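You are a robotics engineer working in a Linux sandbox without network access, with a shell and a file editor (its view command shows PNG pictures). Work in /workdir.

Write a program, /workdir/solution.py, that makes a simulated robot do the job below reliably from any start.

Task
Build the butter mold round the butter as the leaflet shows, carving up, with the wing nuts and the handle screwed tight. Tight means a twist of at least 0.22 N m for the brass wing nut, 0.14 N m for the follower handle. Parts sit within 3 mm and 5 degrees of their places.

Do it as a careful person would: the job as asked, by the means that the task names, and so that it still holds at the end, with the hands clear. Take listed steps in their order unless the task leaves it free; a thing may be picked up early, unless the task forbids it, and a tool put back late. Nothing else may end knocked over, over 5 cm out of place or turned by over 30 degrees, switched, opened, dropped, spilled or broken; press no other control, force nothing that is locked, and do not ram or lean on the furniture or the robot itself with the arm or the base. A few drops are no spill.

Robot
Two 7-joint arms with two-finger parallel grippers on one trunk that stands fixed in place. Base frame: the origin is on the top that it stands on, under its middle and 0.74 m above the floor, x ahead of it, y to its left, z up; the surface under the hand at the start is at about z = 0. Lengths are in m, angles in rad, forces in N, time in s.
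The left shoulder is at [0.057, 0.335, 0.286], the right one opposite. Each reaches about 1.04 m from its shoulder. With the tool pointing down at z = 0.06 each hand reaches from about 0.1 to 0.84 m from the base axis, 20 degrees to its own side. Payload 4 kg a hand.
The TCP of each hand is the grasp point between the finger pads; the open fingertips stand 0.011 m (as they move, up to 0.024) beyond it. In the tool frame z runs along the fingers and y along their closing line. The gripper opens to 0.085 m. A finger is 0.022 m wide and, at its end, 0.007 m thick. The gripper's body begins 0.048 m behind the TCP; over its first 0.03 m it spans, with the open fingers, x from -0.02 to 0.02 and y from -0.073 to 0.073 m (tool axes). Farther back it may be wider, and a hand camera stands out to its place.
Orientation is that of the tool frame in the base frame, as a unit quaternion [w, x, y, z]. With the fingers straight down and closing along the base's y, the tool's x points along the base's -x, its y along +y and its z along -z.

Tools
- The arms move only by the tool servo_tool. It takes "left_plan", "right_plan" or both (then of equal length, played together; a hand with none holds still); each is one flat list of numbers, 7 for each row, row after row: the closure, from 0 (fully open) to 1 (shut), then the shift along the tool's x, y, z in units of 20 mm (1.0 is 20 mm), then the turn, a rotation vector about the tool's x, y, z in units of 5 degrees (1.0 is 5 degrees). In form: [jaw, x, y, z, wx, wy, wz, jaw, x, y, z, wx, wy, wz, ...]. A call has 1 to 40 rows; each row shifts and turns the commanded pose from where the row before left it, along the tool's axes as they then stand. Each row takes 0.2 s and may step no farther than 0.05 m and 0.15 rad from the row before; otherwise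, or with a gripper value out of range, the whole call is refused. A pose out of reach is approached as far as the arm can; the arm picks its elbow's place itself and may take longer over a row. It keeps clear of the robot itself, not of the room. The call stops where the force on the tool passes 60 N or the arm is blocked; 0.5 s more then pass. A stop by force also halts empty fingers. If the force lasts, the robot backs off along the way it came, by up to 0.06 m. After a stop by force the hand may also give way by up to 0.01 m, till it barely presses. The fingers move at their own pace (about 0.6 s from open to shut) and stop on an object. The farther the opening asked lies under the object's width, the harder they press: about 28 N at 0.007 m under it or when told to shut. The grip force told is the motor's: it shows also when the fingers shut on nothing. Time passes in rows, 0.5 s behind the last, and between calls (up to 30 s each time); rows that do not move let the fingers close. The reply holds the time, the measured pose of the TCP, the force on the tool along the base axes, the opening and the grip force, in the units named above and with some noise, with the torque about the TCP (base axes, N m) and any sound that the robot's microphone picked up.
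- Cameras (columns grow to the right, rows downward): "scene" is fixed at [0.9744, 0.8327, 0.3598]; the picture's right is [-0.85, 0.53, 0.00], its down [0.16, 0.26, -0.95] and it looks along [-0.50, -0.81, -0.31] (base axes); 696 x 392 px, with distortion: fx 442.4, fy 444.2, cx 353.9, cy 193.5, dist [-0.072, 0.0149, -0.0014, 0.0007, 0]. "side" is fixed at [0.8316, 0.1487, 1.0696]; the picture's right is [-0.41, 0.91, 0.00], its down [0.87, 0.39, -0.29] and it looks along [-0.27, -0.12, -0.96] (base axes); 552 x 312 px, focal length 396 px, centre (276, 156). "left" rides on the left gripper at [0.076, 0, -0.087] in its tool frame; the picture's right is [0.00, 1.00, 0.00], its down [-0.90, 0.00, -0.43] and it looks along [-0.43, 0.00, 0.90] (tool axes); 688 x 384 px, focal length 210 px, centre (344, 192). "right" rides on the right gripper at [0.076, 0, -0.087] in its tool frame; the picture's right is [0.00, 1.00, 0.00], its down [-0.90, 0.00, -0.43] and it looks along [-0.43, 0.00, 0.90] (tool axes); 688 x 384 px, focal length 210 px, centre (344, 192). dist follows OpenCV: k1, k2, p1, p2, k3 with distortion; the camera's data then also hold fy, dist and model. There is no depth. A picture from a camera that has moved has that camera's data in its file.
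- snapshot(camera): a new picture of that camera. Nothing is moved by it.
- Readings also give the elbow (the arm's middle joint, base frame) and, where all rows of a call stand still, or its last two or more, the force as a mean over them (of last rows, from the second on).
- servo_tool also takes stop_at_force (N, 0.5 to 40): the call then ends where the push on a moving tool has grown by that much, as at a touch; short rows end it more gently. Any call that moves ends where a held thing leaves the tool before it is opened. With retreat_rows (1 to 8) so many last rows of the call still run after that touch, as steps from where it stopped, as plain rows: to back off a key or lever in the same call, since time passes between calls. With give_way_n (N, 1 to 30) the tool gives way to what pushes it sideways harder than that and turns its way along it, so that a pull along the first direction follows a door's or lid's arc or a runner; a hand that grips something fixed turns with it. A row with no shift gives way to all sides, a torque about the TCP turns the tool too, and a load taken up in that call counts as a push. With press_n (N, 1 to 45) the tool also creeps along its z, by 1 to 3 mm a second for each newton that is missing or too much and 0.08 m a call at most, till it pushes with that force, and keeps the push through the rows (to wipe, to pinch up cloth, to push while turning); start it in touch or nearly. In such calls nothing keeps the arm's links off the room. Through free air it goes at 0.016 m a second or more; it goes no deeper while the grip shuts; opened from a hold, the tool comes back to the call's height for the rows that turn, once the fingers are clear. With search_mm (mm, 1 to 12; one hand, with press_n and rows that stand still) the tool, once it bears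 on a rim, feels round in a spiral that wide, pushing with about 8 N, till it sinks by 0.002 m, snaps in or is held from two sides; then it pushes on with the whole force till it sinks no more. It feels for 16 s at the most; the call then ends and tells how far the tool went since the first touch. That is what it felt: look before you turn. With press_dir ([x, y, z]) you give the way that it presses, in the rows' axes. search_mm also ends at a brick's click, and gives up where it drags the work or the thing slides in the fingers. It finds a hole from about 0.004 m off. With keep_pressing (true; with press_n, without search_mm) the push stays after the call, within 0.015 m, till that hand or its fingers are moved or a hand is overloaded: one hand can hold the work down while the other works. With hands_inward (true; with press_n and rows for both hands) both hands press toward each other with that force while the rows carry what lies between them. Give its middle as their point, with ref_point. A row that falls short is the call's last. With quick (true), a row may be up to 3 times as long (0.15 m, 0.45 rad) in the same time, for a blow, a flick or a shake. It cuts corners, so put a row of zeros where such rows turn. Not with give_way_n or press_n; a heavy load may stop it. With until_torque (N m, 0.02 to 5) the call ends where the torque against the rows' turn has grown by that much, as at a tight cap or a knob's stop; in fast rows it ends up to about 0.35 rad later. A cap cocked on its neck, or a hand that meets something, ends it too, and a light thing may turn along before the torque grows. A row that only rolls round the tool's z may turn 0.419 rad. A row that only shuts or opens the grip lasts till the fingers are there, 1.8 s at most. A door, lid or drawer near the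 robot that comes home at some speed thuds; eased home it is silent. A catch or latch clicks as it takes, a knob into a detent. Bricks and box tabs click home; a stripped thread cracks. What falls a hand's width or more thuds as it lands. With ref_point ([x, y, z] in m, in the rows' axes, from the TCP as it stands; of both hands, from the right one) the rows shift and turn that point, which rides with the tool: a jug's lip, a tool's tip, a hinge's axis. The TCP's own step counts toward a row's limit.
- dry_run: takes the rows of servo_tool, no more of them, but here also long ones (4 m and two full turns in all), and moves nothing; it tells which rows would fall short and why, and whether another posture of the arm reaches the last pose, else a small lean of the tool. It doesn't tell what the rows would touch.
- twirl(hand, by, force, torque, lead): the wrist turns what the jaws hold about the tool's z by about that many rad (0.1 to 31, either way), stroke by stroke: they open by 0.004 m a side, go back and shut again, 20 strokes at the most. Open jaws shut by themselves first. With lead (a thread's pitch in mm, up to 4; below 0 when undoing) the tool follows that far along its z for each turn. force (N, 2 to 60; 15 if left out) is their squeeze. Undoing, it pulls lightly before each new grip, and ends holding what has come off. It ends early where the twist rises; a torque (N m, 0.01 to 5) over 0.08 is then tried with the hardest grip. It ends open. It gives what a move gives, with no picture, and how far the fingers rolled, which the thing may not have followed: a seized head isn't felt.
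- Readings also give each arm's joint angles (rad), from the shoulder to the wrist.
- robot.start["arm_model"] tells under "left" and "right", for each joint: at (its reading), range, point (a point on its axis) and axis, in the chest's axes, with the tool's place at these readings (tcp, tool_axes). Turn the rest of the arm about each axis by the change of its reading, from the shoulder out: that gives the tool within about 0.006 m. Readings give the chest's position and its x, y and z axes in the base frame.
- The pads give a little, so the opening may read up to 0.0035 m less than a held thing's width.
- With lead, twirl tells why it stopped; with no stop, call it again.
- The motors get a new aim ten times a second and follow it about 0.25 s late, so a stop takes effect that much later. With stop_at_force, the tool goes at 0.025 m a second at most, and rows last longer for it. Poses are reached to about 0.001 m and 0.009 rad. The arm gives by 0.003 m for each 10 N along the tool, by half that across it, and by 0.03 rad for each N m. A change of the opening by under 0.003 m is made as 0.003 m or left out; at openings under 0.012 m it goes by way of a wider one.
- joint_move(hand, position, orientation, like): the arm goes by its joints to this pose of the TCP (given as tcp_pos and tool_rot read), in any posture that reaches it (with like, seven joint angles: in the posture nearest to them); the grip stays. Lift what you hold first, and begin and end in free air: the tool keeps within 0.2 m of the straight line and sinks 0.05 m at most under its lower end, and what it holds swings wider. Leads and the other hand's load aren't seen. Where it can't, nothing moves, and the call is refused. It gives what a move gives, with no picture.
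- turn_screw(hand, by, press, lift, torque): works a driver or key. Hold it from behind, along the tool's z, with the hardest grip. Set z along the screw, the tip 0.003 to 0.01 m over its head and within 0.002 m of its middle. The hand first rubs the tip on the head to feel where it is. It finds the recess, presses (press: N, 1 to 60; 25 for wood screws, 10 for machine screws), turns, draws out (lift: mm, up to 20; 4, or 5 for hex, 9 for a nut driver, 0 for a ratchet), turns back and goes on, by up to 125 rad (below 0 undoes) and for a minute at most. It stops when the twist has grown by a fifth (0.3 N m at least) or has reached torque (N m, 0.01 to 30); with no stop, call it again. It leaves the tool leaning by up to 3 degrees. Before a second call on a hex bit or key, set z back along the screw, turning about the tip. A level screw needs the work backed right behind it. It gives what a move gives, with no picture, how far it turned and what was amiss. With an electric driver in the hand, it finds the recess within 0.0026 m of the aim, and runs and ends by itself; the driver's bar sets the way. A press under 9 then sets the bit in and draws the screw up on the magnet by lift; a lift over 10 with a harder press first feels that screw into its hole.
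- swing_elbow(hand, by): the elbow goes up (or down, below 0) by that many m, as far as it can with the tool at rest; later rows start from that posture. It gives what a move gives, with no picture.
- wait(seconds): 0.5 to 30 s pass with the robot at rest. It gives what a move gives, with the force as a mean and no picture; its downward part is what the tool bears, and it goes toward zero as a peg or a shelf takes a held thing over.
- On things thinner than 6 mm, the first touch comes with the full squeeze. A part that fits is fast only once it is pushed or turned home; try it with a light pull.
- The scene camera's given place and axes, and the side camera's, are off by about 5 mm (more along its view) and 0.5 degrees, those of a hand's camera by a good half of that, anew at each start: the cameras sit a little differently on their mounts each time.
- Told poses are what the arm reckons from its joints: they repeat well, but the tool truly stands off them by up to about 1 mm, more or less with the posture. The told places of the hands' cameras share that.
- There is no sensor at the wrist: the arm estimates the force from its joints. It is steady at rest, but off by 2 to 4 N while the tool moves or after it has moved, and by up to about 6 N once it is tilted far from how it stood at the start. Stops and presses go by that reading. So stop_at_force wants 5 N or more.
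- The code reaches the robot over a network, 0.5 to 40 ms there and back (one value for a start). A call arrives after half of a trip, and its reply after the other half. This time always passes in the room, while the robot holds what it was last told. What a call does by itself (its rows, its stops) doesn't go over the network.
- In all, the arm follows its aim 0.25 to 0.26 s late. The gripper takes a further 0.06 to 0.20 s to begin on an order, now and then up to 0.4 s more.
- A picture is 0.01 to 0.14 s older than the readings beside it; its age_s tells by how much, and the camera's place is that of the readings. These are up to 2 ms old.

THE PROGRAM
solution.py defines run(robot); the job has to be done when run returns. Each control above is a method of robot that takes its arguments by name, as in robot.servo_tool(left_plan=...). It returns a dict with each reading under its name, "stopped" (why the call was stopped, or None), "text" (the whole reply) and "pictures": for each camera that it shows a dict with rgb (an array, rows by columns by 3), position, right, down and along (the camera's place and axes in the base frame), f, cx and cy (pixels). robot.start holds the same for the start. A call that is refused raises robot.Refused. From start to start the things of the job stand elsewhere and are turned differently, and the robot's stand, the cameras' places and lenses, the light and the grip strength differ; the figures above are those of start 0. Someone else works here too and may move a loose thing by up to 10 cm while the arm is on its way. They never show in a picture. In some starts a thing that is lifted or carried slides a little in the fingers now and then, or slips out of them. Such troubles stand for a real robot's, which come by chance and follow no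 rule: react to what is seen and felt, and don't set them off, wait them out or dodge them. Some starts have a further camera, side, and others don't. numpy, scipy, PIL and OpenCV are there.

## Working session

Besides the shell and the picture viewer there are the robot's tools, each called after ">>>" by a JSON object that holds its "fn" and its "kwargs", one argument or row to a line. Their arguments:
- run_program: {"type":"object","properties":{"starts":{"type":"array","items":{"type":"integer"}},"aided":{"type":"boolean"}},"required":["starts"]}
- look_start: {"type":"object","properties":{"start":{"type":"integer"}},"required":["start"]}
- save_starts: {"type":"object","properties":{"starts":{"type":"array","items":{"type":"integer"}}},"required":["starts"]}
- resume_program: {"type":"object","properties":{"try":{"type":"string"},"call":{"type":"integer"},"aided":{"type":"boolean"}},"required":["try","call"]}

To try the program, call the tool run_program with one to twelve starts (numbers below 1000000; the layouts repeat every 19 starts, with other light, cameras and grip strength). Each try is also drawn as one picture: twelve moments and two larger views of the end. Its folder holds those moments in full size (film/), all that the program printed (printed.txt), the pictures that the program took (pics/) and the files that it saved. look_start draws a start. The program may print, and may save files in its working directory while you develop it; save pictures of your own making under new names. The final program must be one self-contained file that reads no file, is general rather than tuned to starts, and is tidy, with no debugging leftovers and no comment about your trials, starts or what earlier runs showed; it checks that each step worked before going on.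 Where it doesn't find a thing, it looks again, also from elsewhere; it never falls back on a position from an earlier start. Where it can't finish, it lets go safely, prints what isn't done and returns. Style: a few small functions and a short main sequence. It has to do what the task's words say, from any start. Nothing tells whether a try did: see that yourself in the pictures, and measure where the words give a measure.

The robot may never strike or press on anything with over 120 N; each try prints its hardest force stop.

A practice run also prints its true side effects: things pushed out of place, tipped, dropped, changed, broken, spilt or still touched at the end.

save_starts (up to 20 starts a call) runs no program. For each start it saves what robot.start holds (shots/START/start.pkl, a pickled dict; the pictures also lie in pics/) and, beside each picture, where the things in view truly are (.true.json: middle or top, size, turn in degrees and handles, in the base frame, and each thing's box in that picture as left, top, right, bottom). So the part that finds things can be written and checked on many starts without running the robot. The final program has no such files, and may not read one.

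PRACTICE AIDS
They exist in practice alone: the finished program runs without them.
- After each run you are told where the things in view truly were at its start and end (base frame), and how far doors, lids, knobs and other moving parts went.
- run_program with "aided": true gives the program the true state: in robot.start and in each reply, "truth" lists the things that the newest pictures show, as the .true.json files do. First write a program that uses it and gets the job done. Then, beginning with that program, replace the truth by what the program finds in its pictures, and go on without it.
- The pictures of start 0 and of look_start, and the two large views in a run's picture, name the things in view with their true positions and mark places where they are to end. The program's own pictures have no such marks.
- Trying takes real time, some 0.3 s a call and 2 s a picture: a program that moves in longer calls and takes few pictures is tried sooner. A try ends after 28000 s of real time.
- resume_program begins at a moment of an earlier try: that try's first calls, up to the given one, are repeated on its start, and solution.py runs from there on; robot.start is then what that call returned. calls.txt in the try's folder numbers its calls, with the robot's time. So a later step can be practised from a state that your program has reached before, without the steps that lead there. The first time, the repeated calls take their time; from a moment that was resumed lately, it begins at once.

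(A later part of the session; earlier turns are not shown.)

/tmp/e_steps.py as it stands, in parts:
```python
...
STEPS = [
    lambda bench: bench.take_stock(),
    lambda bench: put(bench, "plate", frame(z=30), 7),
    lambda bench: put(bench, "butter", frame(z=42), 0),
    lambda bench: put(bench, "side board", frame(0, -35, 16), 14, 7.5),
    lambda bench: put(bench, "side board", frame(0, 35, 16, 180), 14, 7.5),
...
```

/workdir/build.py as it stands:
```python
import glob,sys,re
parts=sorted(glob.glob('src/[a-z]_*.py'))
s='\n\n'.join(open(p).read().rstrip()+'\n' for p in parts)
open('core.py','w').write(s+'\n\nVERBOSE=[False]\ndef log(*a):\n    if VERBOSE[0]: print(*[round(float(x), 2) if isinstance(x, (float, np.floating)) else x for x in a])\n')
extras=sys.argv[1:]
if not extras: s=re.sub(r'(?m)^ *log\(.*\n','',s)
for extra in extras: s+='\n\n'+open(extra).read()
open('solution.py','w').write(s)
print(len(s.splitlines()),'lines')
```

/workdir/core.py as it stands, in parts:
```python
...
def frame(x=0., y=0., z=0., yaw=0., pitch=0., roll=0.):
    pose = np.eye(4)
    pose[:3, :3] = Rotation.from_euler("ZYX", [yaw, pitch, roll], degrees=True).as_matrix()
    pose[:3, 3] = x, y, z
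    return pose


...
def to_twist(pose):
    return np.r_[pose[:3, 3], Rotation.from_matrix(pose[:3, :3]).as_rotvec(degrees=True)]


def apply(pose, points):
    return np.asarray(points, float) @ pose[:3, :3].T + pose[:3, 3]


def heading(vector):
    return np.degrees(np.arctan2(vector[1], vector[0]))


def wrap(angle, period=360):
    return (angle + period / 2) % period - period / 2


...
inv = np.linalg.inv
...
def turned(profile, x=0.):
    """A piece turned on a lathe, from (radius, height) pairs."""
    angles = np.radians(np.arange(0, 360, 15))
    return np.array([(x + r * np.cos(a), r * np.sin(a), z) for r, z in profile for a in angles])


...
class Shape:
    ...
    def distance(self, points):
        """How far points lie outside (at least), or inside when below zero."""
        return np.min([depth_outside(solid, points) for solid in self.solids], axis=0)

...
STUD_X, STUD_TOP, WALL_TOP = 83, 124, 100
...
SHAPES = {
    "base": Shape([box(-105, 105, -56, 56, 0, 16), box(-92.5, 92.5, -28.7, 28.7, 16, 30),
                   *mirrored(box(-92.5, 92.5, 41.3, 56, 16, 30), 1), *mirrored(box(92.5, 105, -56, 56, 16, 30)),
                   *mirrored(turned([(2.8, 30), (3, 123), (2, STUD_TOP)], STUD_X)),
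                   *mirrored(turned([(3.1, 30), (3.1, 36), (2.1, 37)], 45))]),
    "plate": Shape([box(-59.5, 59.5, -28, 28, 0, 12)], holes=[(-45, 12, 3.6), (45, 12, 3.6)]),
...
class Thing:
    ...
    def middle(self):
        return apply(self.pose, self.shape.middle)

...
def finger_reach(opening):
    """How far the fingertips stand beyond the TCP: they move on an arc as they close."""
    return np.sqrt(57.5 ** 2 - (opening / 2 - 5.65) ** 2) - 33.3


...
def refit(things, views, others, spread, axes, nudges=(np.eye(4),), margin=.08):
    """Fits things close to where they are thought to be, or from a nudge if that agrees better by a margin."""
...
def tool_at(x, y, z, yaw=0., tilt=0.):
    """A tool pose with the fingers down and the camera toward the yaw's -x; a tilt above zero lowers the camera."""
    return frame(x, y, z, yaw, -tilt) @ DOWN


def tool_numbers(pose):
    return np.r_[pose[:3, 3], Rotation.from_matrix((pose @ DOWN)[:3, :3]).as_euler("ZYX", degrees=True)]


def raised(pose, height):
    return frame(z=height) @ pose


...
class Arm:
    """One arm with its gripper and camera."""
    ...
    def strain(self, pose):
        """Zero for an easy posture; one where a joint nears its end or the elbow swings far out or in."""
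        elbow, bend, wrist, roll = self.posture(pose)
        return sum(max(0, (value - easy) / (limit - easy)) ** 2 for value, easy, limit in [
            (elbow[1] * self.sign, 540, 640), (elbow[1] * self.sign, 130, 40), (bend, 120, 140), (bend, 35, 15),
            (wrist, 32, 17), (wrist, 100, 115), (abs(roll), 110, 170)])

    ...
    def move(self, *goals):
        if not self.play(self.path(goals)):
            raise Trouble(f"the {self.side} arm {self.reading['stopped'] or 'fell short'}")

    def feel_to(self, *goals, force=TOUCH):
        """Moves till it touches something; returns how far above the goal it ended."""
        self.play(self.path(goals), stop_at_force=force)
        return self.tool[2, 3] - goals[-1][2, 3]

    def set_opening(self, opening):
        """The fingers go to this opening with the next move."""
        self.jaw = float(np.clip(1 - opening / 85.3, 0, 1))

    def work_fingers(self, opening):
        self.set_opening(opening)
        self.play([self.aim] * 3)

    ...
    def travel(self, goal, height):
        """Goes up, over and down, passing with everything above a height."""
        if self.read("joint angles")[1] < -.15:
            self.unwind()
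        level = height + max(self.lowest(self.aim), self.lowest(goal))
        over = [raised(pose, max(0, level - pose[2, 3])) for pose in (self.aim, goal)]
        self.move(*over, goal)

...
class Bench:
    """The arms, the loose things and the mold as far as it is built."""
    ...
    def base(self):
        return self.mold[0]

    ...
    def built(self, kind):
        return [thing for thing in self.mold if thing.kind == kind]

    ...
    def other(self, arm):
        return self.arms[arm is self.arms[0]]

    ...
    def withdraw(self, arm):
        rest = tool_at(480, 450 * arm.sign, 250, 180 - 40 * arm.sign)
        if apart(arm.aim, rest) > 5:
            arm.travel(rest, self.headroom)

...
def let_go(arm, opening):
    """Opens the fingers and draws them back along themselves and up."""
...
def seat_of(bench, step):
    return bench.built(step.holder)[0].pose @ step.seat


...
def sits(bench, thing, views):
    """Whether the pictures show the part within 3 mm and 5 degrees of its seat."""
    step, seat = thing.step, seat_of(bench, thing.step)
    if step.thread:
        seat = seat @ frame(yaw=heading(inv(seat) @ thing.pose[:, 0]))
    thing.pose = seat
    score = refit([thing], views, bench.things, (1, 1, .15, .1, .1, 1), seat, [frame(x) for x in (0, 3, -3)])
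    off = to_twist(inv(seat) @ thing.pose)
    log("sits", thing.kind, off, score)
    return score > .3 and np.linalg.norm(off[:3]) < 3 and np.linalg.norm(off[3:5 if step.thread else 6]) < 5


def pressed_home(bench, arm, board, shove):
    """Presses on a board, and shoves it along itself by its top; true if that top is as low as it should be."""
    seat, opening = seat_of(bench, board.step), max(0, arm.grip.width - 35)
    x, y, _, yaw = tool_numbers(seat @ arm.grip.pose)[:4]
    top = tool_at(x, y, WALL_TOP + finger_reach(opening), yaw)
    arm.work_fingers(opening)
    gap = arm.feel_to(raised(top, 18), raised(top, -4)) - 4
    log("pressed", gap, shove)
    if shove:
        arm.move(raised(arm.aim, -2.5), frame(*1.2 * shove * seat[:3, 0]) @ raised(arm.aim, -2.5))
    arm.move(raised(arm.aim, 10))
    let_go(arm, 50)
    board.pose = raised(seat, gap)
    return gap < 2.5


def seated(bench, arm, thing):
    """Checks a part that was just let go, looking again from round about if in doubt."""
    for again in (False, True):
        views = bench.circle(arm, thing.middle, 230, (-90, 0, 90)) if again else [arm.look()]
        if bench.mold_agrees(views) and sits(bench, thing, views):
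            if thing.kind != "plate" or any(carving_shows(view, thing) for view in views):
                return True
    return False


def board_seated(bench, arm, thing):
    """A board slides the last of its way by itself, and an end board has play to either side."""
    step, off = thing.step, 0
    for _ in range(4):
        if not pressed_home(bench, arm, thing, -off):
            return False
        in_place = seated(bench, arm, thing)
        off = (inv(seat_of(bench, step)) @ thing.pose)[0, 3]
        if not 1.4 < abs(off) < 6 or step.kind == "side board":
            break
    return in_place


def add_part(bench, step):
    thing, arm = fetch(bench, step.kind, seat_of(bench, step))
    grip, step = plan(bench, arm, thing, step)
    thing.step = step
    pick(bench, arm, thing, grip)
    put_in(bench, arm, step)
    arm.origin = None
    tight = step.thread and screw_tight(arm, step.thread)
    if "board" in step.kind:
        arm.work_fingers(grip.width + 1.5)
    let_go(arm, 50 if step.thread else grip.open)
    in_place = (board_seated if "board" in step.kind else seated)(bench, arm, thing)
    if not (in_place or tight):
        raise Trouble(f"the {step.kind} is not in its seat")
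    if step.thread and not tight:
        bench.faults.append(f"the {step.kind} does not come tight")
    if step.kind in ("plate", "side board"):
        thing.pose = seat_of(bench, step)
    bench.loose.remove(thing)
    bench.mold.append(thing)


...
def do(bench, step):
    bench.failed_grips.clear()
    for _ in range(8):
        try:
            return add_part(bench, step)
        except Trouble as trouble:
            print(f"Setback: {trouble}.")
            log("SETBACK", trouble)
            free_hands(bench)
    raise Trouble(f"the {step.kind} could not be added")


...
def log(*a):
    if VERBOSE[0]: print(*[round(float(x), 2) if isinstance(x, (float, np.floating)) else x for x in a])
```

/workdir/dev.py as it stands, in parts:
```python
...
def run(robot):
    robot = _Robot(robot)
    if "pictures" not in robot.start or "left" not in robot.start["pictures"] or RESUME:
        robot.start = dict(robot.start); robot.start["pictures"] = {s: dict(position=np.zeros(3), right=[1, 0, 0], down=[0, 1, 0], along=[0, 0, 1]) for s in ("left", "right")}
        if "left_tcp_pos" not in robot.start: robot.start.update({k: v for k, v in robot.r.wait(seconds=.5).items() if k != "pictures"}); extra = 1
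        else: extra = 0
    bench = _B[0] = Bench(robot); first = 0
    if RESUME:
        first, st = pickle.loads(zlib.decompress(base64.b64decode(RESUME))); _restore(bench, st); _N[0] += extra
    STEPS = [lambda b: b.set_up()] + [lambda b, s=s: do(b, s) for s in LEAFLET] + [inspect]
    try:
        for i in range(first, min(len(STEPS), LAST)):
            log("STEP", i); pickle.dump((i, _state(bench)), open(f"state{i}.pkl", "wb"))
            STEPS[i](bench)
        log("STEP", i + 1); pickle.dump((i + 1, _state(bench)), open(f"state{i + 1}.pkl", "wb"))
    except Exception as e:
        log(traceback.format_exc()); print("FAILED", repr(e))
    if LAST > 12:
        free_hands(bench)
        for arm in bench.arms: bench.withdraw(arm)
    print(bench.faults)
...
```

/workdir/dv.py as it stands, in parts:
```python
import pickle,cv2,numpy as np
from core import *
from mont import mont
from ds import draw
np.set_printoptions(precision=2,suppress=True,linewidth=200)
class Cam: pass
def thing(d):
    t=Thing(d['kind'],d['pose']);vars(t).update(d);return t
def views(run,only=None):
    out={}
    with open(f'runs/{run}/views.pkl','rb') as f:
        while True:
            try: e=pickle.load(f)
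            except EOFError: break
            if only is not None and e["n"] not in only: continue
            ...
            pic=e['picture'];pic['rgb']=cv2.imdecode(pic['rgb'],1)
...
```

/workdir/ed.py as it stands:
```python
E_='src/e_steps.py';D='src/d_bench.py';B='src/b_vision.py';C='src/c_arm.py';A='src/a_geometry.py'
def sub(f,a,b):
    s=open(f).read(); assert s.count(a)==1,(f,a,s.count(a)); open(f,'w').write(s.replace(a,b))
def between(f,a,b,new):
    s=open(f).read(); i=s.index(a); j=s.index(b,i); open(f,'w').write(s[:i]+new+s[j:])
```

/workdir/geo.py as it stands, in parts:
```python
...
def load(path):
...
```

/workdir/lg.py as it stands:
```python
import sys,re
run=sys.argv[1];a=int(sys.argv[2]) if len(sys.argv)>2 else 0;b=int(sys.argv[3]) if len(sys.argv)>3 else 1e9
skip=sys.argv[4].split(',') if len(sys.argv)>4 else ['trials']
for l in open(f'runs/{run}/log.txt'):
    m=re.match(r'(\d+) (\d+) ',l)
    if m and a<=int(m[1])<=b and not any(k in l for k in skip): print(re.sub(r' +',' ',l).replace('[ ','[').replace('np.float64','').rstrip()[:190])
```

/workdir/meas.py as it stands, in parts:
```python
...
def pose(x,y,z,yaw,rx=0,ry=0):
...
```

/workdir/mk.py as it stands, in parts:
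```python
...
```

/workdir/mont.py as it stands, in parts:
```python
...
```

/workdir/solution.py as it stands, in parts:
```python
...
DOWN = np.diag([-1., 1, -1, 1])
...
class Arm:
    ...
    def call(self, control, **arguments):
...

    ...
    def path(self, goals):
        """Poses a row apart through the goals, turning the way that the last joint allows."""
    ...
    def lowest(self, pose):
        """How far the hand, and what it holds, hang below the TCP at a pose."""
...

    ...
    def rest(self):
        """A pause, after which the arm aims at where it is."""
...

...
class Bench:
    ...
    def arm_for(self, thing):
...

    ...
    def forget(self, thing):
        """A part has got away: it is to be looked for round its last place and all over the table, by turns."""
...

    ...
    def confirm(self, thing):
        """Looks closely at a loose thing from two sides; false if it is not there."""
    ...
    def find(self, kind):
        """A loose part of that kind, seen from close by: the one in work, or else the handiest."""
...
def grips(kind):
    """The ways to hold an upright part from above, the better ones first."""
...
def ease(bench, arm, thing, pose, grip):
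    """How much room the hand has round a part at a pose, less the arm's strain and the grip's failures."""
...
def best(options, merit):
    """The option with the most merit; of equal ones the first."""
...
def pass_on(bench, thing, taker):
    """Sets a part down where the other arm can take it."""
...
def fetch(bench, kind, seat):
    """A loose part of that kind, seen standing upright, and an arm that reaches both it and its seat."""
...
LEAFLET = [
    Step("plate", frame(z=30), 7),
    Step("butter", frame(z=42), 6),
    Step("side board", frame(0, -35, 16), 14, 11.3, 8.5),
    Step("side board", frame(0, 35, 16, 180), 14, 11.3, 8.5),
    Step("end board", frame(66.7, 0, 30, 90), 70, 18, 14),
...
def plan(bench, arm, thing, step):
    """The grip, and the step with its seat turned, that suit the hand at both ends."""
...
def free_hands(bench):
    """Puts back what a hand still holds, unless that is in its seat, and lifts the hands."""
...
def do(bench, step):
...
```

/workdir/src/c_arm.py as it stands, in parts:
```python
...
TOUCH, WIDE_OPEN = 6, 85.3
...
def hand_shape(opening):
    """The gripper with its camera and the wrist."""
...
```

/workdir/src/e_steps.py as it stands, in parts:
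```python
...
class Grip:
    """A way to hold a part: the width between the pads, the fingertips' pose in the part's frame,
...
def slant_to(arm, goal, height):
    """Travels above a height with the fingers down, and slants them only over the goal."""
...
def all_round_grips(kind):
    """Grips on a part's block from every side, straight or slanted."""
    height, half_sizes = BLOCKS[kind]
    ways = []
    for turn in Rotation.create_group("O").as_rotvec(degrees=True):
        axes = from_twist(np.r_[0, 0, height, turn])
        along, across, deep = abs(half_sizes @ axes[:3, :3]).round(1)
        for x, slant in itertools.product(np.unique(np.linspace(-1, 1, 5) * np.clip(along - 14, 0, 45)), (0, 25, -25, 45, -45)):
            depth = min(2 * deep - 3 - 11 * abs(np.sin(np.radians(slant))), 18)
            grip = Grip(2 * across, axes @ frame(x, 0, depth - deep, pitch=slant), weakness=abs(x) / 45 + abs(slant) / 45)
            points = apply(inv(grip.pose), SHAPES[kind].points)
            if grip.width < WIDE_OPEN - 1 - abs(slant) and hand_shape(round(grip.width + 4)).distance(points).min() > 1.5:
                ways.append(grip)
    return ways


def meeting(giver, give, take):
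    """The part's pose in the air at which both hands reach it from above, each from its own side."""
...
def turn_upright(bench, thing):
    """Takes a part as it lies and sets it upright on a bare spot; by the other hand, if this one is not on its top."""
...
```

```bash
cd /workdir && python - <<'E'
from ed import *
sub(E_,'''    score = refit([thing], views, bench.things, (1, 1, .15, .1, .1, 1), seat, [frame(x) for x in (0, 3, -3)])
''','''    nudges, play = [frame(x) for x in (0, 3, -3)], 1
    if step.kind == "end board":  # It has play in its slots, and may even leave one of them.
        nudges, play = nudges + [frame(x, y, yaw=-1.9 * y * np.sign(x)) for x in (4, -4) for y in (2.5, -2.5)], 4
    score = refit([thing], views, bench.things, (play, 1, .15, .1, .1, 1), seat, nudges)
''')
between(E_,'def pressed_home','def seated','''def pressed_home(bench, arm, board, shove=False):
    """Presses on a board's top, and can shove it into line by that; true if the top is as low as it should be."""
    seat, opening = seat_of(bench, board.step), 34 * (board.kind == "end board")
    spot = apply(bench.base.pose, board.step.seat[:3, 3] * (.865, 1, 0))  # Clear of the yoke.
    yaw = tool_numbers(arm.aim)[3]
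    top = tool_at(*spot[:2], WALL_TOP + finger_reach(opening), yaw + wrap(heading(bench.base.pose[:, 0]) - yaw, 180))
    x, y, _, _, _, turn = to_twist(inv(seat) @ board.pose) * shove
    offs = frame(x, y, yaw=turn), frame(x, -y / 2, yaw=-turn / 4), frame(-1.6 * np.sign(x))  # The pads lag behind.
    start, *shoves = (seat @ off @ inv(seat) @ top for off in offs)
    arm.work_fingers(opening)
    arm.travel(raised(start, 50), bench.headroom)
    gap = arm.feel_to(raised(start, 18), raised(start, -4)) - 4
    log("pressed", gap, x, y, turn)
    if shove:
        arm.move(*(raised(pose, gap - 2.5) for pose in (start, *shoves)))
    arm.move(raised(arm.aim, 10))
    let_go(arm, 50)
    board.pose = raised(seat, gap)
    return gap < 2.5


''')
between(E_,'def board_seated','def add_part','''def centred(bench, arm, board):
    """Checks a board; an end board that stands to one side is shoved back to the middle."""
    for shoves_left in (3, 2, 1, 0):
        in_place = seated(bench, arm, board)
        off = np.linalg.norm((inv(seat_of(bench, board.step)) @ board.pose)[:2, 3])
        if board.kind == "side board" or not 1.4 < off < 8 or not shoves_left:
            return in_place
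        pressed_home(bench, arm, board, shove=True)


def centre_end_boards(bench):
    """They wander in their slots while the nuts are turned."""
    for board in bench.built("end board"):
        over = tool_at(*board.middle[:2], 185, heading(board.middle - bench.base.middle))
        arm = min(bench.arms, key=lambda arm: arm.strain(over))
        with contextlib.suppress(Trouble):
            bench.withdraw(bench.other(arm))
            arm.set_opening(50)
            arm.travel(over, bench.headroom)
            centred(bench, arm, board)


''')
sub(E_,'''    in_place = (board_seated if "board" in step.kind else seated)(bench, arm, thing)
''','''    if "board" in step.kind:  # It slides the last of its way by itself.
        in_place = pressed_home(bench, arm, thing) and centred(bench, arm, thing)
    else:
        in_place = seated(bench, arm, thing)
''')
sub(E_,'''    bench.failed_grips.clear()
    for _ in range(8):''','''    bench.failed_grips.clear()
    if step.kind == "follower":
        centre_end_boards(bench)
    for _ in range(8):''')
E
python build.py; cat > /tmp/t.py <<'E'
from dv import *
import core,time,types
class R:
    start=None
V=views('034_start158',range(295,320));v=list(V.values())[0]
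b=Bench.__new__(Bench);b.loose=[];b.mold=v.mold;b.failed_grips=[];b.arms=[]
for s in (1,-1):
    a=Arm.__new__(Arm);a.sign=s;a.shoulder=np.array([57,335*s,286]);a.held=None;b.arms.append(a)
class Done(Exception):pass
def pick(bench,arm,thing,grip): raise Done
core.pick=pick
LB=[]
def bst(options,merit):
    m=[merit(o) for o in options];i=int(np.argmax(m));LB[:]=[options[i],m[i],len(m)];return options[i]
core.best=bst
for kind,att in [('yoke',frame(roll=90)),('yoke',frame(roll=180)),('plate',frame(roll=180)),('plate',frame(roll=90)),('plate',frame(pitch=22)),('follower',frame(roll=160)),('follower',frame(pitch=98)),('side board',frame(roll=90)),('end board',frame(roll=90)),('end board',frame(pitch=90)),('butter',frame(pitch=90))]:
  for yaw in (5,80):
    p=frame(500,300,0,yaw)@att;p=raised(p,-apply(p,SHAPES[kind].points)[:,2].min());t=Thing(kind,p);t0=time.time()
    try: turn_upright(b,t)
    except Done: pass
    (g,k),m,n=LB;a=b.arms[0];M=meeting(a,g,k)
    print(kind,yaw,len(all_round_grips(kind)),n,'%.1fs m %.1f'%(time.time()-t0,m),'w',g.width,k.width,'weak %.1f %.1f'%(g.weakness,k.weakness),'pick',tool_numbers(p@g.pose)[2:].round(),'DIRECT' if g is k else ('G',tool_numbers(M@g.pose).round()[3:],round(a.strain(M@g.pose),2),'T',tool_numbers(M@k.pose).round()[3:],round(b.arms[1].strain(M@k.pose),2)))
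E
OMP_NUM_THREADS=1 timeout 550 python - < /tmp/t.py | sed 's/np.float64//g; s/array//g'
```

```text
1716 lines
yoke 5 172 1296 2.2s m -0.4 w 16.0 18.0 weak 0.5 0.9 pick [  27. -175.    0.    0.] ('G', ([180.,   0.,  45.]), 0, 'T', ([180.,   0., -45.]), 0)
yoke 80 172 1296 2.1s m -0.4 w 16.0 18.0 weak 0.5 0.9 pick [  27. -100.    0.    0.] ('G', ([180.,   0.,  45.]), 0, 'T', ([180.,   0., -45.]), 0)
yoke 5 172 598 1.6s m -1.0 w 18.0 18.0 weak 1.0 1.0 pick [  29. -175.  -25.    0.] ('G', ([90., 55.,  0.]), 0, 'T', ([-90.,  55.,   0.]), 0)
yoke 80 172 548 1.5s m -1.0 w 18.0 18.0 weak 1.0 1.0 pick [29. 80. 25. -0.] ('G', ([-90., -55.,  -0.]), 0, 'T', ([-90.,  55.,   0.]), 0)
plate 5 272 140 0.8s m -1.3 w 56.0 56.0 weak 1.1 1.1 pick [  25. -175.  -25.    0.] ('G', ([90., 65.,  0.]), (0.03), 'T', ([-90.,  65.,   0.]), (0.02))
plate 80 272 140 0.6s m -1.3 w 56.0 56.0 weak 1.1 1.1 pick [25. 80. 25. -0.] ('G', ([-90., -65.,  -0.]), (0.03), 'T', ([-90.,  65.,   0.]), (0.02))
plate 5 272 720 2.0s m 0.5 w 12.0 56.0 weak 1.0 0.5 pick [  62. -175.    0.    0.] ('G', ([180.,   0.,  45.]), 0, 'T', ([180.,   0., -45.]), 0)
plate 80 272 720 1.9s m 0.5 w 12.0 56.0 weak 1.0 0.5 pick [  62. -100.    0.    0.] ('G', ([180.,   0.,  45.]), 0, 'T', ([180.,   0., -45.]), 0)
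plate 5 272 164 0.6s m 4.0 w 56.0 56.0 weak 0.0 0.0 pick [  43. -175.  -22.    0.] DIRECT
plate 80 272 164 0.6s m 4.0 w 56.0 56.0 weak 0.0 0.0 pick [  43. -100.  -22.    0.] DIRECT
follower 5 272 140 0.7s m -2.4 w 56.0 56.0 weak 1.6 0.6 pick [ 34. 176. -23.  22.] ('G', ([90., 65.,  0.]), (0.03), 'T', ([-90.,  65.,   0.]), (0.02))
follower 80 272 160 0.6s m -5.9 w 56.0 56.0 weak 1.6 0.6 pick [  34. -109.  -23.   22.] ('G', ([90., 65.,  0.]), (0.02), 'T', ([-90.,  65.,   0.]), (0.03))
follower 5 272 710 2.0s m 2.0 w 16.0 56.0 weak 0.0 0.0 pick [125. -85.   0.  -8.] ('G', ([180.,   0.,  45.]), 0, 'T', ([-90.,  45.,   0.]), 0)
follower 80 272 700 2.0s m 2.0 w 56.0 56.0 weak 0.0 0.0 pick [ 120. -100.   -8.    0.] ('G', ([90., 45.,  0.]), 0, 'T', ([-90.,  45.,  -0.]), 0)
side board 5 220 680 1.2s m -0.0 w 84.0 12.0 weak 0.0 1.0 pick [  14. -175.    0.    0.] ('G', ([-145.,  -30.,   35.]), 0, 'T', ([180.,   0., -45.]), 0)
side board 80 220 680 1.0s m 0.0 w 84.0 12.0 weak 0.0 1.0 pick [  14. -100.    0.    0.] ('G', ([-145.,  -30.,   35.]), 0, 'T', ([180.,   0., -45.]), 0)
end board 5 248 1440 2.3s m 1.0 w 65.0 12.0 weak 0.0 0.0 pick [20. 95.  0.  0.] ('G', ([90., 45.,  0.]), 0, 'T', ([180.,   0., -45.]), 0)
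end board 80 248 1440 2.1s m 1.0 w 70.0 65.0 weak 0.0 0.0 pick [  19. -100.    0.    0.] ('G', ([180.,   0.,  45.]), 0, 'T', ([-90.,  45.,   0.]), 0)
end board 5 248 1106 2.4s m 1.6 w 70.0 12.0 weak 0.0 0.4 pick [ 63. -85.   0.   0.] ('G', ([180.,   0.,  45.]), 0, 'T', ([-90.,  45.,   0.]), 0)
end board 80 248 1178 2.5s m 1.6 w 12.0 12.0 weak 0.0 0.4 pick [  71. -100.    0.    0.] ('G', ([90., 45.,  0.]), 0, 'T', ([-90.,  45.,  -0.]), 0)
butter 5 240 690 2.0s m 2.0 w 52.0 52.0 weak 0.0 0.0 pick [113. -85.   0.   0.] ('G', ([180.,   0.,  45.]), 0, 'T', ([-90.,  45.,   0.]), 0)
butter 80 240 680 1.7s m 2.0 w 52.0 52.0 weak 0.0 0.0 pick [ 113. -100.    0.    0.] ('G', ([90., 45.,  0.]), 0, 'T', ([-90.,  45.,  -0.]), 0)<stdin>:19: UserWarning: Gimbal lock detected. Setting third angle to zero since it is not possible to uniquely determine all angles.
/workdir/core.py:217: RuntimeWarning: invalid value encountered in sqrt
  return np.sqrt(57.5 ** 2 - (opening / 2 - 5.65) ** 2) - 33.3
```

```bash
cd /workdir && python - <<'E'
from ed import *
between(E_,'        for x, slant in itertools.product(np.unique','    return ways','''        offsets = np.unique(np.linspace(-1, 1, 5) * np.clip(along - 14, 0, 45))
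        for x, slant in itertools.product(offsets, (0, 25, -25, 45, -45)):
            if 2 * across < WIDE_OPEN - (10 if slant else 1):
                depth = min(2 * deep - 3 - 11 * abs(np.sin(np.radians(slant))), 18)
                tips = axes @ frame(x, 0, depth - deep, pitch=slant)
                ways.append(Grip(2 * across, tips, weakness=(abs(x) + abs(slant)) / 45))
''')
sub(E_,'''    return ways


def meeting(''','''    return [grip for grip in ways
            if hand_shape(round(grip.width + 4)).distance(apply(inv(grip.pose), SHAPES[kind].points)).min() > 1.5]


def meeting(''')
sub('dev.py','''    try:
        for i in range(first''','''    if "SCRIPT" in globals(): STEPS = STEPS[:1] + [lambda b, k=k: SCRIPT(b, k) for k in range(8)]
    try:
        for i in range(first''')
import pickle
for s in (157,158,141,129):
    st=pickle.load(open(f'runs/034_start{s}/state1.pkl','rb'))[1];print(s,st['mold'][0]['pose'][:2,3].round(),[(t['kind'],t['pose'][:2,3].round().tolist()) for t in st['loose']])
E
```

```text
157 [467. -61.] [('tray', [535.0, 230.0]), ('tray', [535.0, -347.0]), ('plate', [435.0, 176.0]), ('handle', [594.0, 298.0]), ('yoke', [480.0, 343.0]), ('follower', [530.0, 175.0]), ('side board', [425.0, -349.0]), ('butter', [624.0, -350.0]), ('side board', [479.0, -350.0]), ('end board', [592.0, -345.0]), ('end board', [540.0, -290.0]), ('yoke', [573.0, 391.0]), ('wing nut', [631.0, 145.0]), ('wing nut', [631.0, 216.0])]
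158 [491. -12.] [('tray', [549.0, 272.0]), ('tray', [543.0, -297.0]), ('plate', [451.0, 214.0]), ('follower', [546.0, 217.0]), ('side board', [433.0, -297.0]), ('yoke', [487.0, 323.0]), ('handle', [614.0, 397.0]), ('side board', [488.0, -297.0]), ('butter', [638.0, -261.0]), ('end board', [547.0, -358.0]), ('end board', [549.0, -237.0]), ('wing nut', [588.0, 248.0]), ('wing nut', [647.0, 192.0]), ('yoke', [478.0, 448.0])]
141 [510.  -0.] [('tray', [535.0, 283.0]), ('tray', [549.0, -299.0]), ('handle', [611.0, 350.0]), ('plate', [434.0, 225.0]), ('yoke', [474.0, 332.0]), ('follower', [529.0, 225.0]), ('end board', [562.0, -240.0]), ('side board', [444.0, -295.0]), ('side board', [499.0, -297.0]), ('end board', [555.0, -361.0]), ('butter', [643.0, -306.0]), ('yoke', [515.0, 450.0]), ('wing nut', [629.0, 201.0]), ('wing nut', [629.0, 415.0])]
129 [468.  31.] [('tray', [486.0, 331.0]), ('tray', [485.0, -250.0]), ('butter', [575.0, -311.0]), ('yoke', [425.0, 433.0]), ('side board', [430.0, -250.0]), ('plate', [385.0, 275.0]), ('side board', [375.0, -250.0]), ('yoke', [425.0, 382.0]), ('end board', [490.0, -190.0]), ('follower', [480.0, 275.0]), ('end board', [490.0, -311.0]), ('wing nut', [572.0, 359.0]), ('wing nut', [580.0, 244.0]), ('handle', [492.0, 518.0])]
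```

```bash
cd /workdir && cat > x_drop.py <<'E'
def _drop(bench, kind, how):
    thing = bench.find(kind); arm = bench.arm_for(thing); s = arm.sign; bx, by = bench.base.middle[:2]
    if how == "flip":
        grip = best([g for g in all_round_grips(kind) if g.pose[2, 2] < -.7 and abs(tool_numbers(g.pose)[4] - 45) < 1 and abs(g.pose[0, 3]) < 35], lambda g: ease(bench, arm, thing, thing.pose, g))
    else:
        grip = best(grips(kind), lambda g: ease(bench, arm, thing, thing.pose, g))
    pick(bench, arm, thing, grip)
    if how == "fly":   # lets go on the way to the mold
        goal = tool_at(bx + 30, by + 70 * s, 0, tool_numbers(arm.aim)[3] + 25); goal = raised(goal, bench.headroom + arm.lowest(goal))
        arm.move(raised(arm.aim, goal[2, 3] - arm.aim[2, 3])); poses = arm.path([goal])
        rows = arm.rows(poses); plan = rows[arm.side + "_plan"]
        for i in range(max(0, len(poses) - 3), len(poses)): plan[7 * i] = 0.
        arm.call("servo_tool", **rows); arm.set_opening(85); arm.rest()
    else:
        x, y = 650, by + 30 * s
        if how == "flip": goal = frame(x, y, 0, 90 * s + 180, -65) @ DOWN
        else: goal = frame(x, y, 0, 180, 0, 50 * s) @ DOWN
        goal = raised(goal, 15 + arm.lowest(goal))
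        slant_to(arm, goal, bench.headroom); arm.move(goal); arm.work_fingers(85)
    thing.pose = arm.tool @ arm.in_hand; bench.forget(thing); let_go(arm, 85)
    log("DROPPED", kind, how, thing.middle)
    _recover(bench, kind)
def _recover(bench, kind):
    bench.failed_grips.clear(); bench.searches = 12
    for _ in range(3):
        try:
            t, _a = fetch(bench, kind, bench.base.pose); log("RECOVERED", kind, t.middle); return
        except Trouble as e:
            log("SETBACK", e); free_hands(bench)
def _nuts(bench):
    t = max((t for t in bench.loose if t.kind == "wing nut"), key=lambda t: t.middle[1]); log("confirm nut", bench.confirm(t), t.upright)
    pass_on(bench, t, bench.arms[1])
def SCRIPT(bench, k):
    if k == 0: bench.which = min([((467, -61), 0), ((491, -12), 1), ((510, 0), 2), ((468, 31), 3)], key=lambda w: np.linalg.norm(bench.base.middle[:2] - w[0]))[1]
    todo = [[lambda: do(bench, LEAFLET[0]), ("side board", "fly"), ("yoke", "fly"), ("end board", "fly")],
            [("plate", "flip"), ("side board", "roll"), ("wing nut", "fly")],
            [lambda: _nuts(bench), ("yoke", "roll"), ("follower", "flip"), ("butter", "fly")],
            [("end board", "roll"), ("follower", "fly"), ("handle", "fly"), ("plate", "fly")]][bench.which]
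    if k < len(todo):
        try: todo[k]() if callable(todo[k]) else _drop(bench, *todo[k])
        except Trouble as e: log("GAVE UP", e); free_hands(bench)
E
python mk.py x_drop.py && python -m pyflakes solution.py 2>&1 | head
```

```text
1852 lines
python3.13: No module named pyflakes
```

>>> {"fn": "run_program", "kwargs": {
  "starts": [157,158,141,129],
  "aided": true
}}

```text
start 157: the program ran to its end; ended at 141 s after 63 calls; force stops 0; side effects: none; picture: runs/035_start157/film.png
truly, at the start (base frame, m): mold base middle [0.467, -0.061, 0.062], turned 79.0 degrees; carved plate middle [0.435, 0.175, 0.018], turned 90.0 degrees; butter block middle [0.625, -0.35, 0.03], turned 90.0 degrees; side board middle [0.425, -0.35, 0.046], turned 90.0 degrees; end board middle [0.54, -0.41, 0.039], turned 90.0 degrees; yoke middle [0.48, 0.343, 0.018], turned -152.0 degrees; side board middle [0.48, -0.35, 0.046], turned 90.0 degrees; end board middle [0.54, -0.29, 0.039], turned 90.0 degrees; yoke middle [0.573, 0.391, 0.018], turned -165.0 degrees; follower board middle [0.53, 0.175, 0.025], turned 90.0 degrees; brass wing nut middle [0.63, 0.145, 0.014], turned 90.0 degrees; brass wing nut middle [0.63, 0.215, 0.014], turned 90.0 degrees; follower handle middle [0.599, 0.271, 0.019], turned 100.0 degrees; enamel tray middle [0.535, -0.35, 0.01], turned 90.0 degrees; butter mold leaflet middle [0.246, -0.047, 0.133], turned 86.0 degrees; enamel tray middle [0.535, 0.23, 0.008], turned 90.0 degrees
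truly, at the end (base frame, m): mold base middle [0.467, -0.061, 0.062], turned 79.0 degrees; carved plate middle [0.435, 0.175, 0.018], turned 90.0 degrees; butter block middle [0.625, -0.35, 0.03], turned 90.0 degrees; side board middle [0.425, -0.35, 0.046], turned 90.0 degrees; end board middle [0.54, -0.41, 0.039], turned 90.0 degrees; yoke middle [0.48, 0.343, 0.018], turned -152.0 degrees; side board middle [0.48, -0.35, 0.046], turned 90.0 degrees; end board middle [0.54, -0.29, 0.039], turned 90.0 degrees; yoke middle [0.573, 0.391, 0.018], turned -165.0 degrees; follower board middle [0.53, 0.175, 0.025], turned 90.0 degrees; brass wing nut middle [0.63, 0.145, 0.014], turned 90.0 degrees; brass wing nut middle [0.63, 0.215, 0.014], turned 90.0 degrees; follower handle middle [0.599, 0.271, 0.019], turned 100.0 degrees; enamel tray middle [0.535, -0.35, 0.01], turned 90.0 degrees; enamel tray middle [0.535, 0.23, 0.008], turned 90.0 degrees; yellow t-shirt middle [0.213, -0.536, 0.034], its own corners (two of the hem, then the upper outer ends) [[0.213, -0.467, 0.002], [0.213, -0.524, 0.001], [0.12, -0.565, 0.001], [0.295, -0.477, 0.005]], the middle of its top edge [0.208, -0.627, 0.002], 21% lying open
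FAILED PicklingError("Can't pickle <class '<run_path>.Thing'>: import of module '<run_path>' failed")
[]

start 158: the program ran to its end; ended at 141 s after 63 calls; force stops 0; side effects: none; picture: runs/035_start158/film.png
truly, at the start (base frame, m): mold base middle [0.491, -0.012, 0.062], turned 44.0 degrees; carved plate middle [0.45, 0.215, 0.018], turned 92.0 degrees; butter block middle [0.638, -0.26, 0.03], turned -76.0 degrees; side board middle [0.433, -0.296, 0.046], turned 89.0 degrees; end board middle [0.547, -0.357, 0.039], turned 89.0 degrees; yoke middle [0.486, 0.323, 0.02], turned 92.0 degrees; side board middle [0.488, -0.296, 0.046], turned 89.0 degrees; end board middle [0.548, -0.237, 0.039], turned 89.0 degrees; yoke middle [0.478, 0.448, 0.016], turned 99.0 degrees; follower board middle [0.545, 0.218, 0.025], turned 92.0 degrees; brass wing nut middle [0.646, 0.192, 0.014], turned 92.0 degrees; brass wing nut middle [0.597, 0.247, 0.012], turned 78.0 degrees; follower handle middle [0.639, 0.39, 0.019], turned 165.0 degrees; enamel tray middle [0.548, 0.273, 0.008], turned 92.0 degrees; butter mold leaflet middle [0.23, 0.006, 0.133], turned 99.0 degrees; enamel tray middle [0.543, -0.297, 0.01], turned 89.0 degrees
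truly, at the end (base frame, m): mold base middle [0.491, -0.012, 0.062], turned 44.0 degrees; carved plate middle [0.45, 0.215, 0.018], turned 92.0 degrees; butter block middle [0.638, -0.26, 0.03], turned -76.0 degrees; side board middle [0.433, -0.296, 0.046], turned 89.0 degrees; end board middle [0.547, -0.357, 0.039], turned 89.0 degrees; yoke middle [0.486, 0.323, 0.02], turned 92.0 degrees; side board middle [0.488, -0.296, 0.046], turned 89.0 degrees; end board middle [0.548, -0.237, 0.039], turned 89.0 degrees; yoke middle [0.478, 0.448, 0.016], turned 99.0 degrees; follower board middle [0.545, 0.218, 0.025], turned 92.0 degrees; brass wing nut middle [0.646, 0.192, 0.014], turned 92.0 degrees; brass wing nut middle [0.597, 0.247, 0.012], turned 78.0 degrees; follower handle middle [0.639, 0.39, 0.019], turned 165.0 degrees; enamel tray middle [0.543, -0.297, 0.01], turned 89.0 degrees; enamel tray middle [0.548, 0.273, 0.008], turned 92.0 degrees; yellow t-shirt middle [0.213, -0.486, 0.034], its own corners (two of the hem, then the upper outer ends) [[0.213, -0.417, 0.002], [0.213, -0.474, 0.001], [0.12, -0.515, 0.001], [0.295, -0.427, 0.005]], the middle of its top edge [0.208, -0.577, 0.002], 21% lying open
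FAILED PicklingError("Can't pickle <class '<run_path>.Thing'>: import of module '<run_path>' failed")
[]

start 141: the program ran to its end; ended at 148 s after 68 calls; force stops 0; side effects: none; picture: runs/035_start141/film.png
truly, at the start (base frame, m): mold base middle [0.51, 0.0, 0.062], turned 27.0 degrees; carved plate middle [0.435, 0.225, 0.018], turned 90.0 degrees; butter block middle [0.643, -0.306, 0.03], turned 87.0 degrees; side board middle [0.444, -0.294, 0.046], turned 87.0 degrees; end board middle [0.555, -0.361, 0.039], turned 87.0 degrees; yoke middle [0.475, 0.332, 0.02], turned 90.0 degrees; side board middle [0.499, -0.297, 0.046], turned 87.0 degrees; end board middle [0.562, -0.241, 0.039], turned 87.0 degrees; yoke middle [0.516, 0.449, 0.016], turned -77.0 degrees; follower board middle [0.53, 0.225, 0.025], turned 90.0 degrees; brass wing nut middle [0.63, 0.195, 0.014], turned 90.0 degrees; brass wing nut middle [0.631, 0.418, 0.015], turned -45.0 degrees; follower handle middle [0.595, 0.33, 0.019], turned 48.0 degrees; butter mold leaflet middle [0.245, -0.04, 0.133], turned 88.0 degrees; enamel tray middle [0.554, -0.301, 0.01], turned 87.0 degrees; enamel tray middle [0.535, 0.28, 0.008], turned 90.0 degrees
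truly, at the end (base frame, m): mold base middle [0.51, 0.0, 0.062], turned 27.0 degrees; carved plate middle [0.431, 0.212, 0.025], turned 97.0 degrees; butter block middle [0.643, -0.306, 0.03], turned 87.0 degrees; side board middle [0.444, -0.294, 0.046], turned 87.0 degrees; end board middle [0.555, -0.361, 0.039], turned 87.0 degrees; yoke middle [0.455, 0.317, 0.032], turned -83.0 degrees; side board middle [0.499, -0.297, 0.046], turned 87.0 degrees; end board middle [0.562, -0.241, 0.039], turned 87.0 degrees; yoke middle [0.513, 0.452, 0.018], turned -74.0 degrees; follower board middle [0.519, 0.225, 0.032], turned 104.0 degrees; brass wing nut middle [0.633, 0.196, 0.016], turned 97.0 degrees; brass wing nut middle [0.601, 0.449, 0.047], turned -38.0 degrees; follower handle middle [0.656, 0.206, 0.023], turned 39.0 degrees; enamel tray middle [0.522, 0.302, 0.024], turned 97.0 degrees; enamel tray middle [0.554, -0.301, 0.01], turned 87.0 degrees; yellow t-shirt middle [0.213, -0.487, 0.034], its own corners (two of the hem, then the upper outer ends) [[0.213, -0.417, 0.002], [0.213, -0.474, 0.001], [0.119, -0.515, 0.001], [0.295, -0.427, 0.005]], the middle of its top edge [0.208, -0.578, 0.002], 21% lying open
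FAILED PicklingError("Can't pickle <class '<run_path>.Thing'>: import of module '<run_path>' failed")
[]

start 129: the program ran to its end; ended at 140 s after 64 calls; force stops 0; side effects: none; picture: runs/035_start129/film.png
truly, at the start (base frame, m): mold base middle [0.468, 0.031, 0.062], turned 57.0 degrees; carved plate middle [0.385, 0.275, 0.018], turned 90.0 degrees; butter block middle [0.575, -0.31, 0.03], turned 110.0 degrees; side board middle [0.375, -0.25, 0.046], turned 90.0 degrees; end board middle [0.49, -0.31, 0.039], turned 90.0 degrees; yoke middle [0.425, 0.382, 0.02], turned 90.0 degrees; side board middle [0.43, -0.25, 0.046], turned 90.0 degrees; end board middle [0.49, -0.19, 0.039], turned 90.0 degrees; yoke middle [0.425, 0.432, 0.02], turned 90.0 degrees; follower board middle [0.48, 0.275, 0.025], turned 90.0 degrees; brass wing nut middle [0.58, 0.245, 0.014], turned 90.0 degrees; brass wing nut middle [0.582, 0.356, 0.012], turned 69.0 degrees; follower handle middle [0.514, 0.505, 0.015], turned 79.0 degrees; enamel tray middle [0.485, 0.33, 0.008], turned 90.0 degrees; enamel tray middle [0.485, -0.25, 0.01], turned 90.0 degrees; butter mold leaflet middle [0.186, -0.018, 0.133], turned 85.0 degrees
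truly, at the end (base frame, m): mold base middle [0.468, 0.031, 0.062], turned 57.0 degrees; carved plate middle [0.385, 0.275, 0.018], turned 90.0 degrees; butter block middle [0.575, -0.31, 0.03], turned 110.0 degrees; side board middle [0.375, -0.25, 0.046], turned 90.0 degrees; end board middle [0.49, -0.31, 0.039], turned 90.0 degrees; yoke middle [0.425, 0.382, 0.02], turned 90.0 degrees; side board middle [0.43, -0.25, 0.046], turned 90.0 degrees; end board middle [0.49, -0.19, 0.039], turned 90.0 degrees; yoke middle [0.425, 0.432, 0.02], turned 90.0 degrees; follower board middle [0.48, 0.275, 0.025], turned 90.0 degrees; brass wing nut middle [0.58, 0.245, 0.014], turned 90.0 degrees; brass wing nut middle [0.582, 0.356, 0.012], turned 69.0 degrees; follower handle middle [0.514, 0.505, 0.015], turned 79.0 degrees; enamel tray middle [0.485, 0.33, 0.008], turned 90.0 degrees; enamel tray middle [0.485, -0.25, 0.01], turned 90.0 degrees; yellow t-shirt middle [0.163, -0.436, 0.034], its own corners (two of the hem, then the upper outer ends) [[0.163, -0.367, 0.002], [0.163, -0.424, 0.001], [0.07, -0.465, 0.001], [0.245, -0.377, 0.005]], the middle of its top edge [0.158, -0.527, 0.002], 21% lying open
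FAILED PicklingError("Can't pickle <class '<run_path>.Thing'>: import of module '<run_path>' failed")
[]
```

```bash
cd /workdir; python lg.py 035_start141 50 100 trials | tail -20; tail -12 runs/035_start141/calls.log | cut -c1-260; ls runs/035_start141/film
```

```text
51 86 found end board 0.67 [555.55 -360.95 37.42] 86.92 0.02
51 86 found end board 0.31 [610.52 -297.02 35.95] 86.72 0.05
51 86 found yoke 0.83 [514.64 449.88 15.63] 13.34 0.54
51 86 found butter 0.56 [643. -306. 29.63] 86.7 0.05
51 86 found butter 0.3 [683.94 620.87 30.92] 70.89 0.0
51 86 found butter 0.21 [334.57 92.46 31.69] 91.63 0.03
51 86 found wing nut 0.45 [629.77 194.94 12.37] 94.21 0.0
51 86 found wing nut 0.3 [630.73 -262.69 7.32] 47.84 90.62
51 86 found wing nut 0.3 [618.85 -324.13 12.43] 84.54 0.0
51 86 STEP 1
57 128 found wing nut 0.71 [630.92 418.44 13.91] 135.32 0.0
57 128 confirm [630.92 418.44 3.82 -0.01 0. 135.32] 0.7
57 128 confirm nut True True
57 128 best 2 -0.84 0
60 135 pick wing nut [630.37 419.11 3.83 -0.01 -0.01 135.24] [0.86 -0.09 0. -0.01 0. -0.09] 0.6
62 139 pick gap 1.18 [0.1 0.05 -1.18 0.16 -0.2 -0.25]
63 140 width 4.0 30.1
65 143 GAVE UP the left arm stopped in row 6 (left hand): the held thing left the tool; the commanded pose is now the measured one
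67 145 STEP 2
67 145 Traceback (most recent call last):
57 snapshot {'camera': 'left'} 
58 servo_tool {'left_plan': 21} p [630.6 418.7  82.9] F [0.0, -1.5, -0.8] T [0.19, -0.09, 0.19] w 50.5 0.1 q7 0.845 
59 wait {'seconds': 0.5} 
60 snapshot {'camera': 'left'} 
61 servo_tool {'left_plan': 1} p [630.6 418.4  82.6] F [-0.8, -3.0, 0.2] T [0.45, -0.09, 0.16] w 16.4 0.0 q7 0.845 
62 servo_tool {'left_plan': 3, 'stop_at_force': 6} p [630.4 419.   40.1] F [-1.6, -1.7, 3.4] T [0.28, -0.13, 0.08] w 16.4 0.2 q7 0.838 
63 servo_tool {'left_plan': 3} p [631.1 419.1  40. ] F [-2.2, -1.6, 3.7] T [0.29, -0.33, -0.07] w 4.0 30.1 q7 0.85 
64 servo_tool {'left_plan': 2} p [629.6 419.2  77.6] F [-0.3, -1.6, -4.3] T [0.42, -0.02, -0.09] w 4.3 30.7 q7 0.846 
65 servo_tool {'left_plan': 12} p [586.5 353.7 181.9] F [-0.3, -0.4, 0.4] T [-0.02, -0.14, 0.0] w 0.0 27.6 q7 0.588 STOP stopped in row 6 (left hand): the held thing left the tool; the commanded pose is now the measured one
66 servo_tool {'left_plan': 3} p [586.5 353.3 181.6] F [0.2, -2.1, 0.3] T [0.4, -0.13, -0.12] w 16.1 0.0 q7 0.588 
67 servo_tool {'left_plan': 2} p [585.4 353.7 242.5] F [1.1, 0.1, -0.1] T [0.13, 0.07, -0.04] w 16.1 0.1 q7 0.595 
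68 servo_tool {'left_plan': 6} p [479.5 449.8 250. ] F [0.8, -1.5, -1.0] T [0.24, 0.02, -0.17] w 16.1 0.1 q7 0.932 
00_0s.png
01_17s.png
02_24s.png
03_35s.png
04_47s.png
05_61s.png
06_67s.png
07_81s.png
08_86s.png
09_128s.png
10_135s.png
11_148s.png
```

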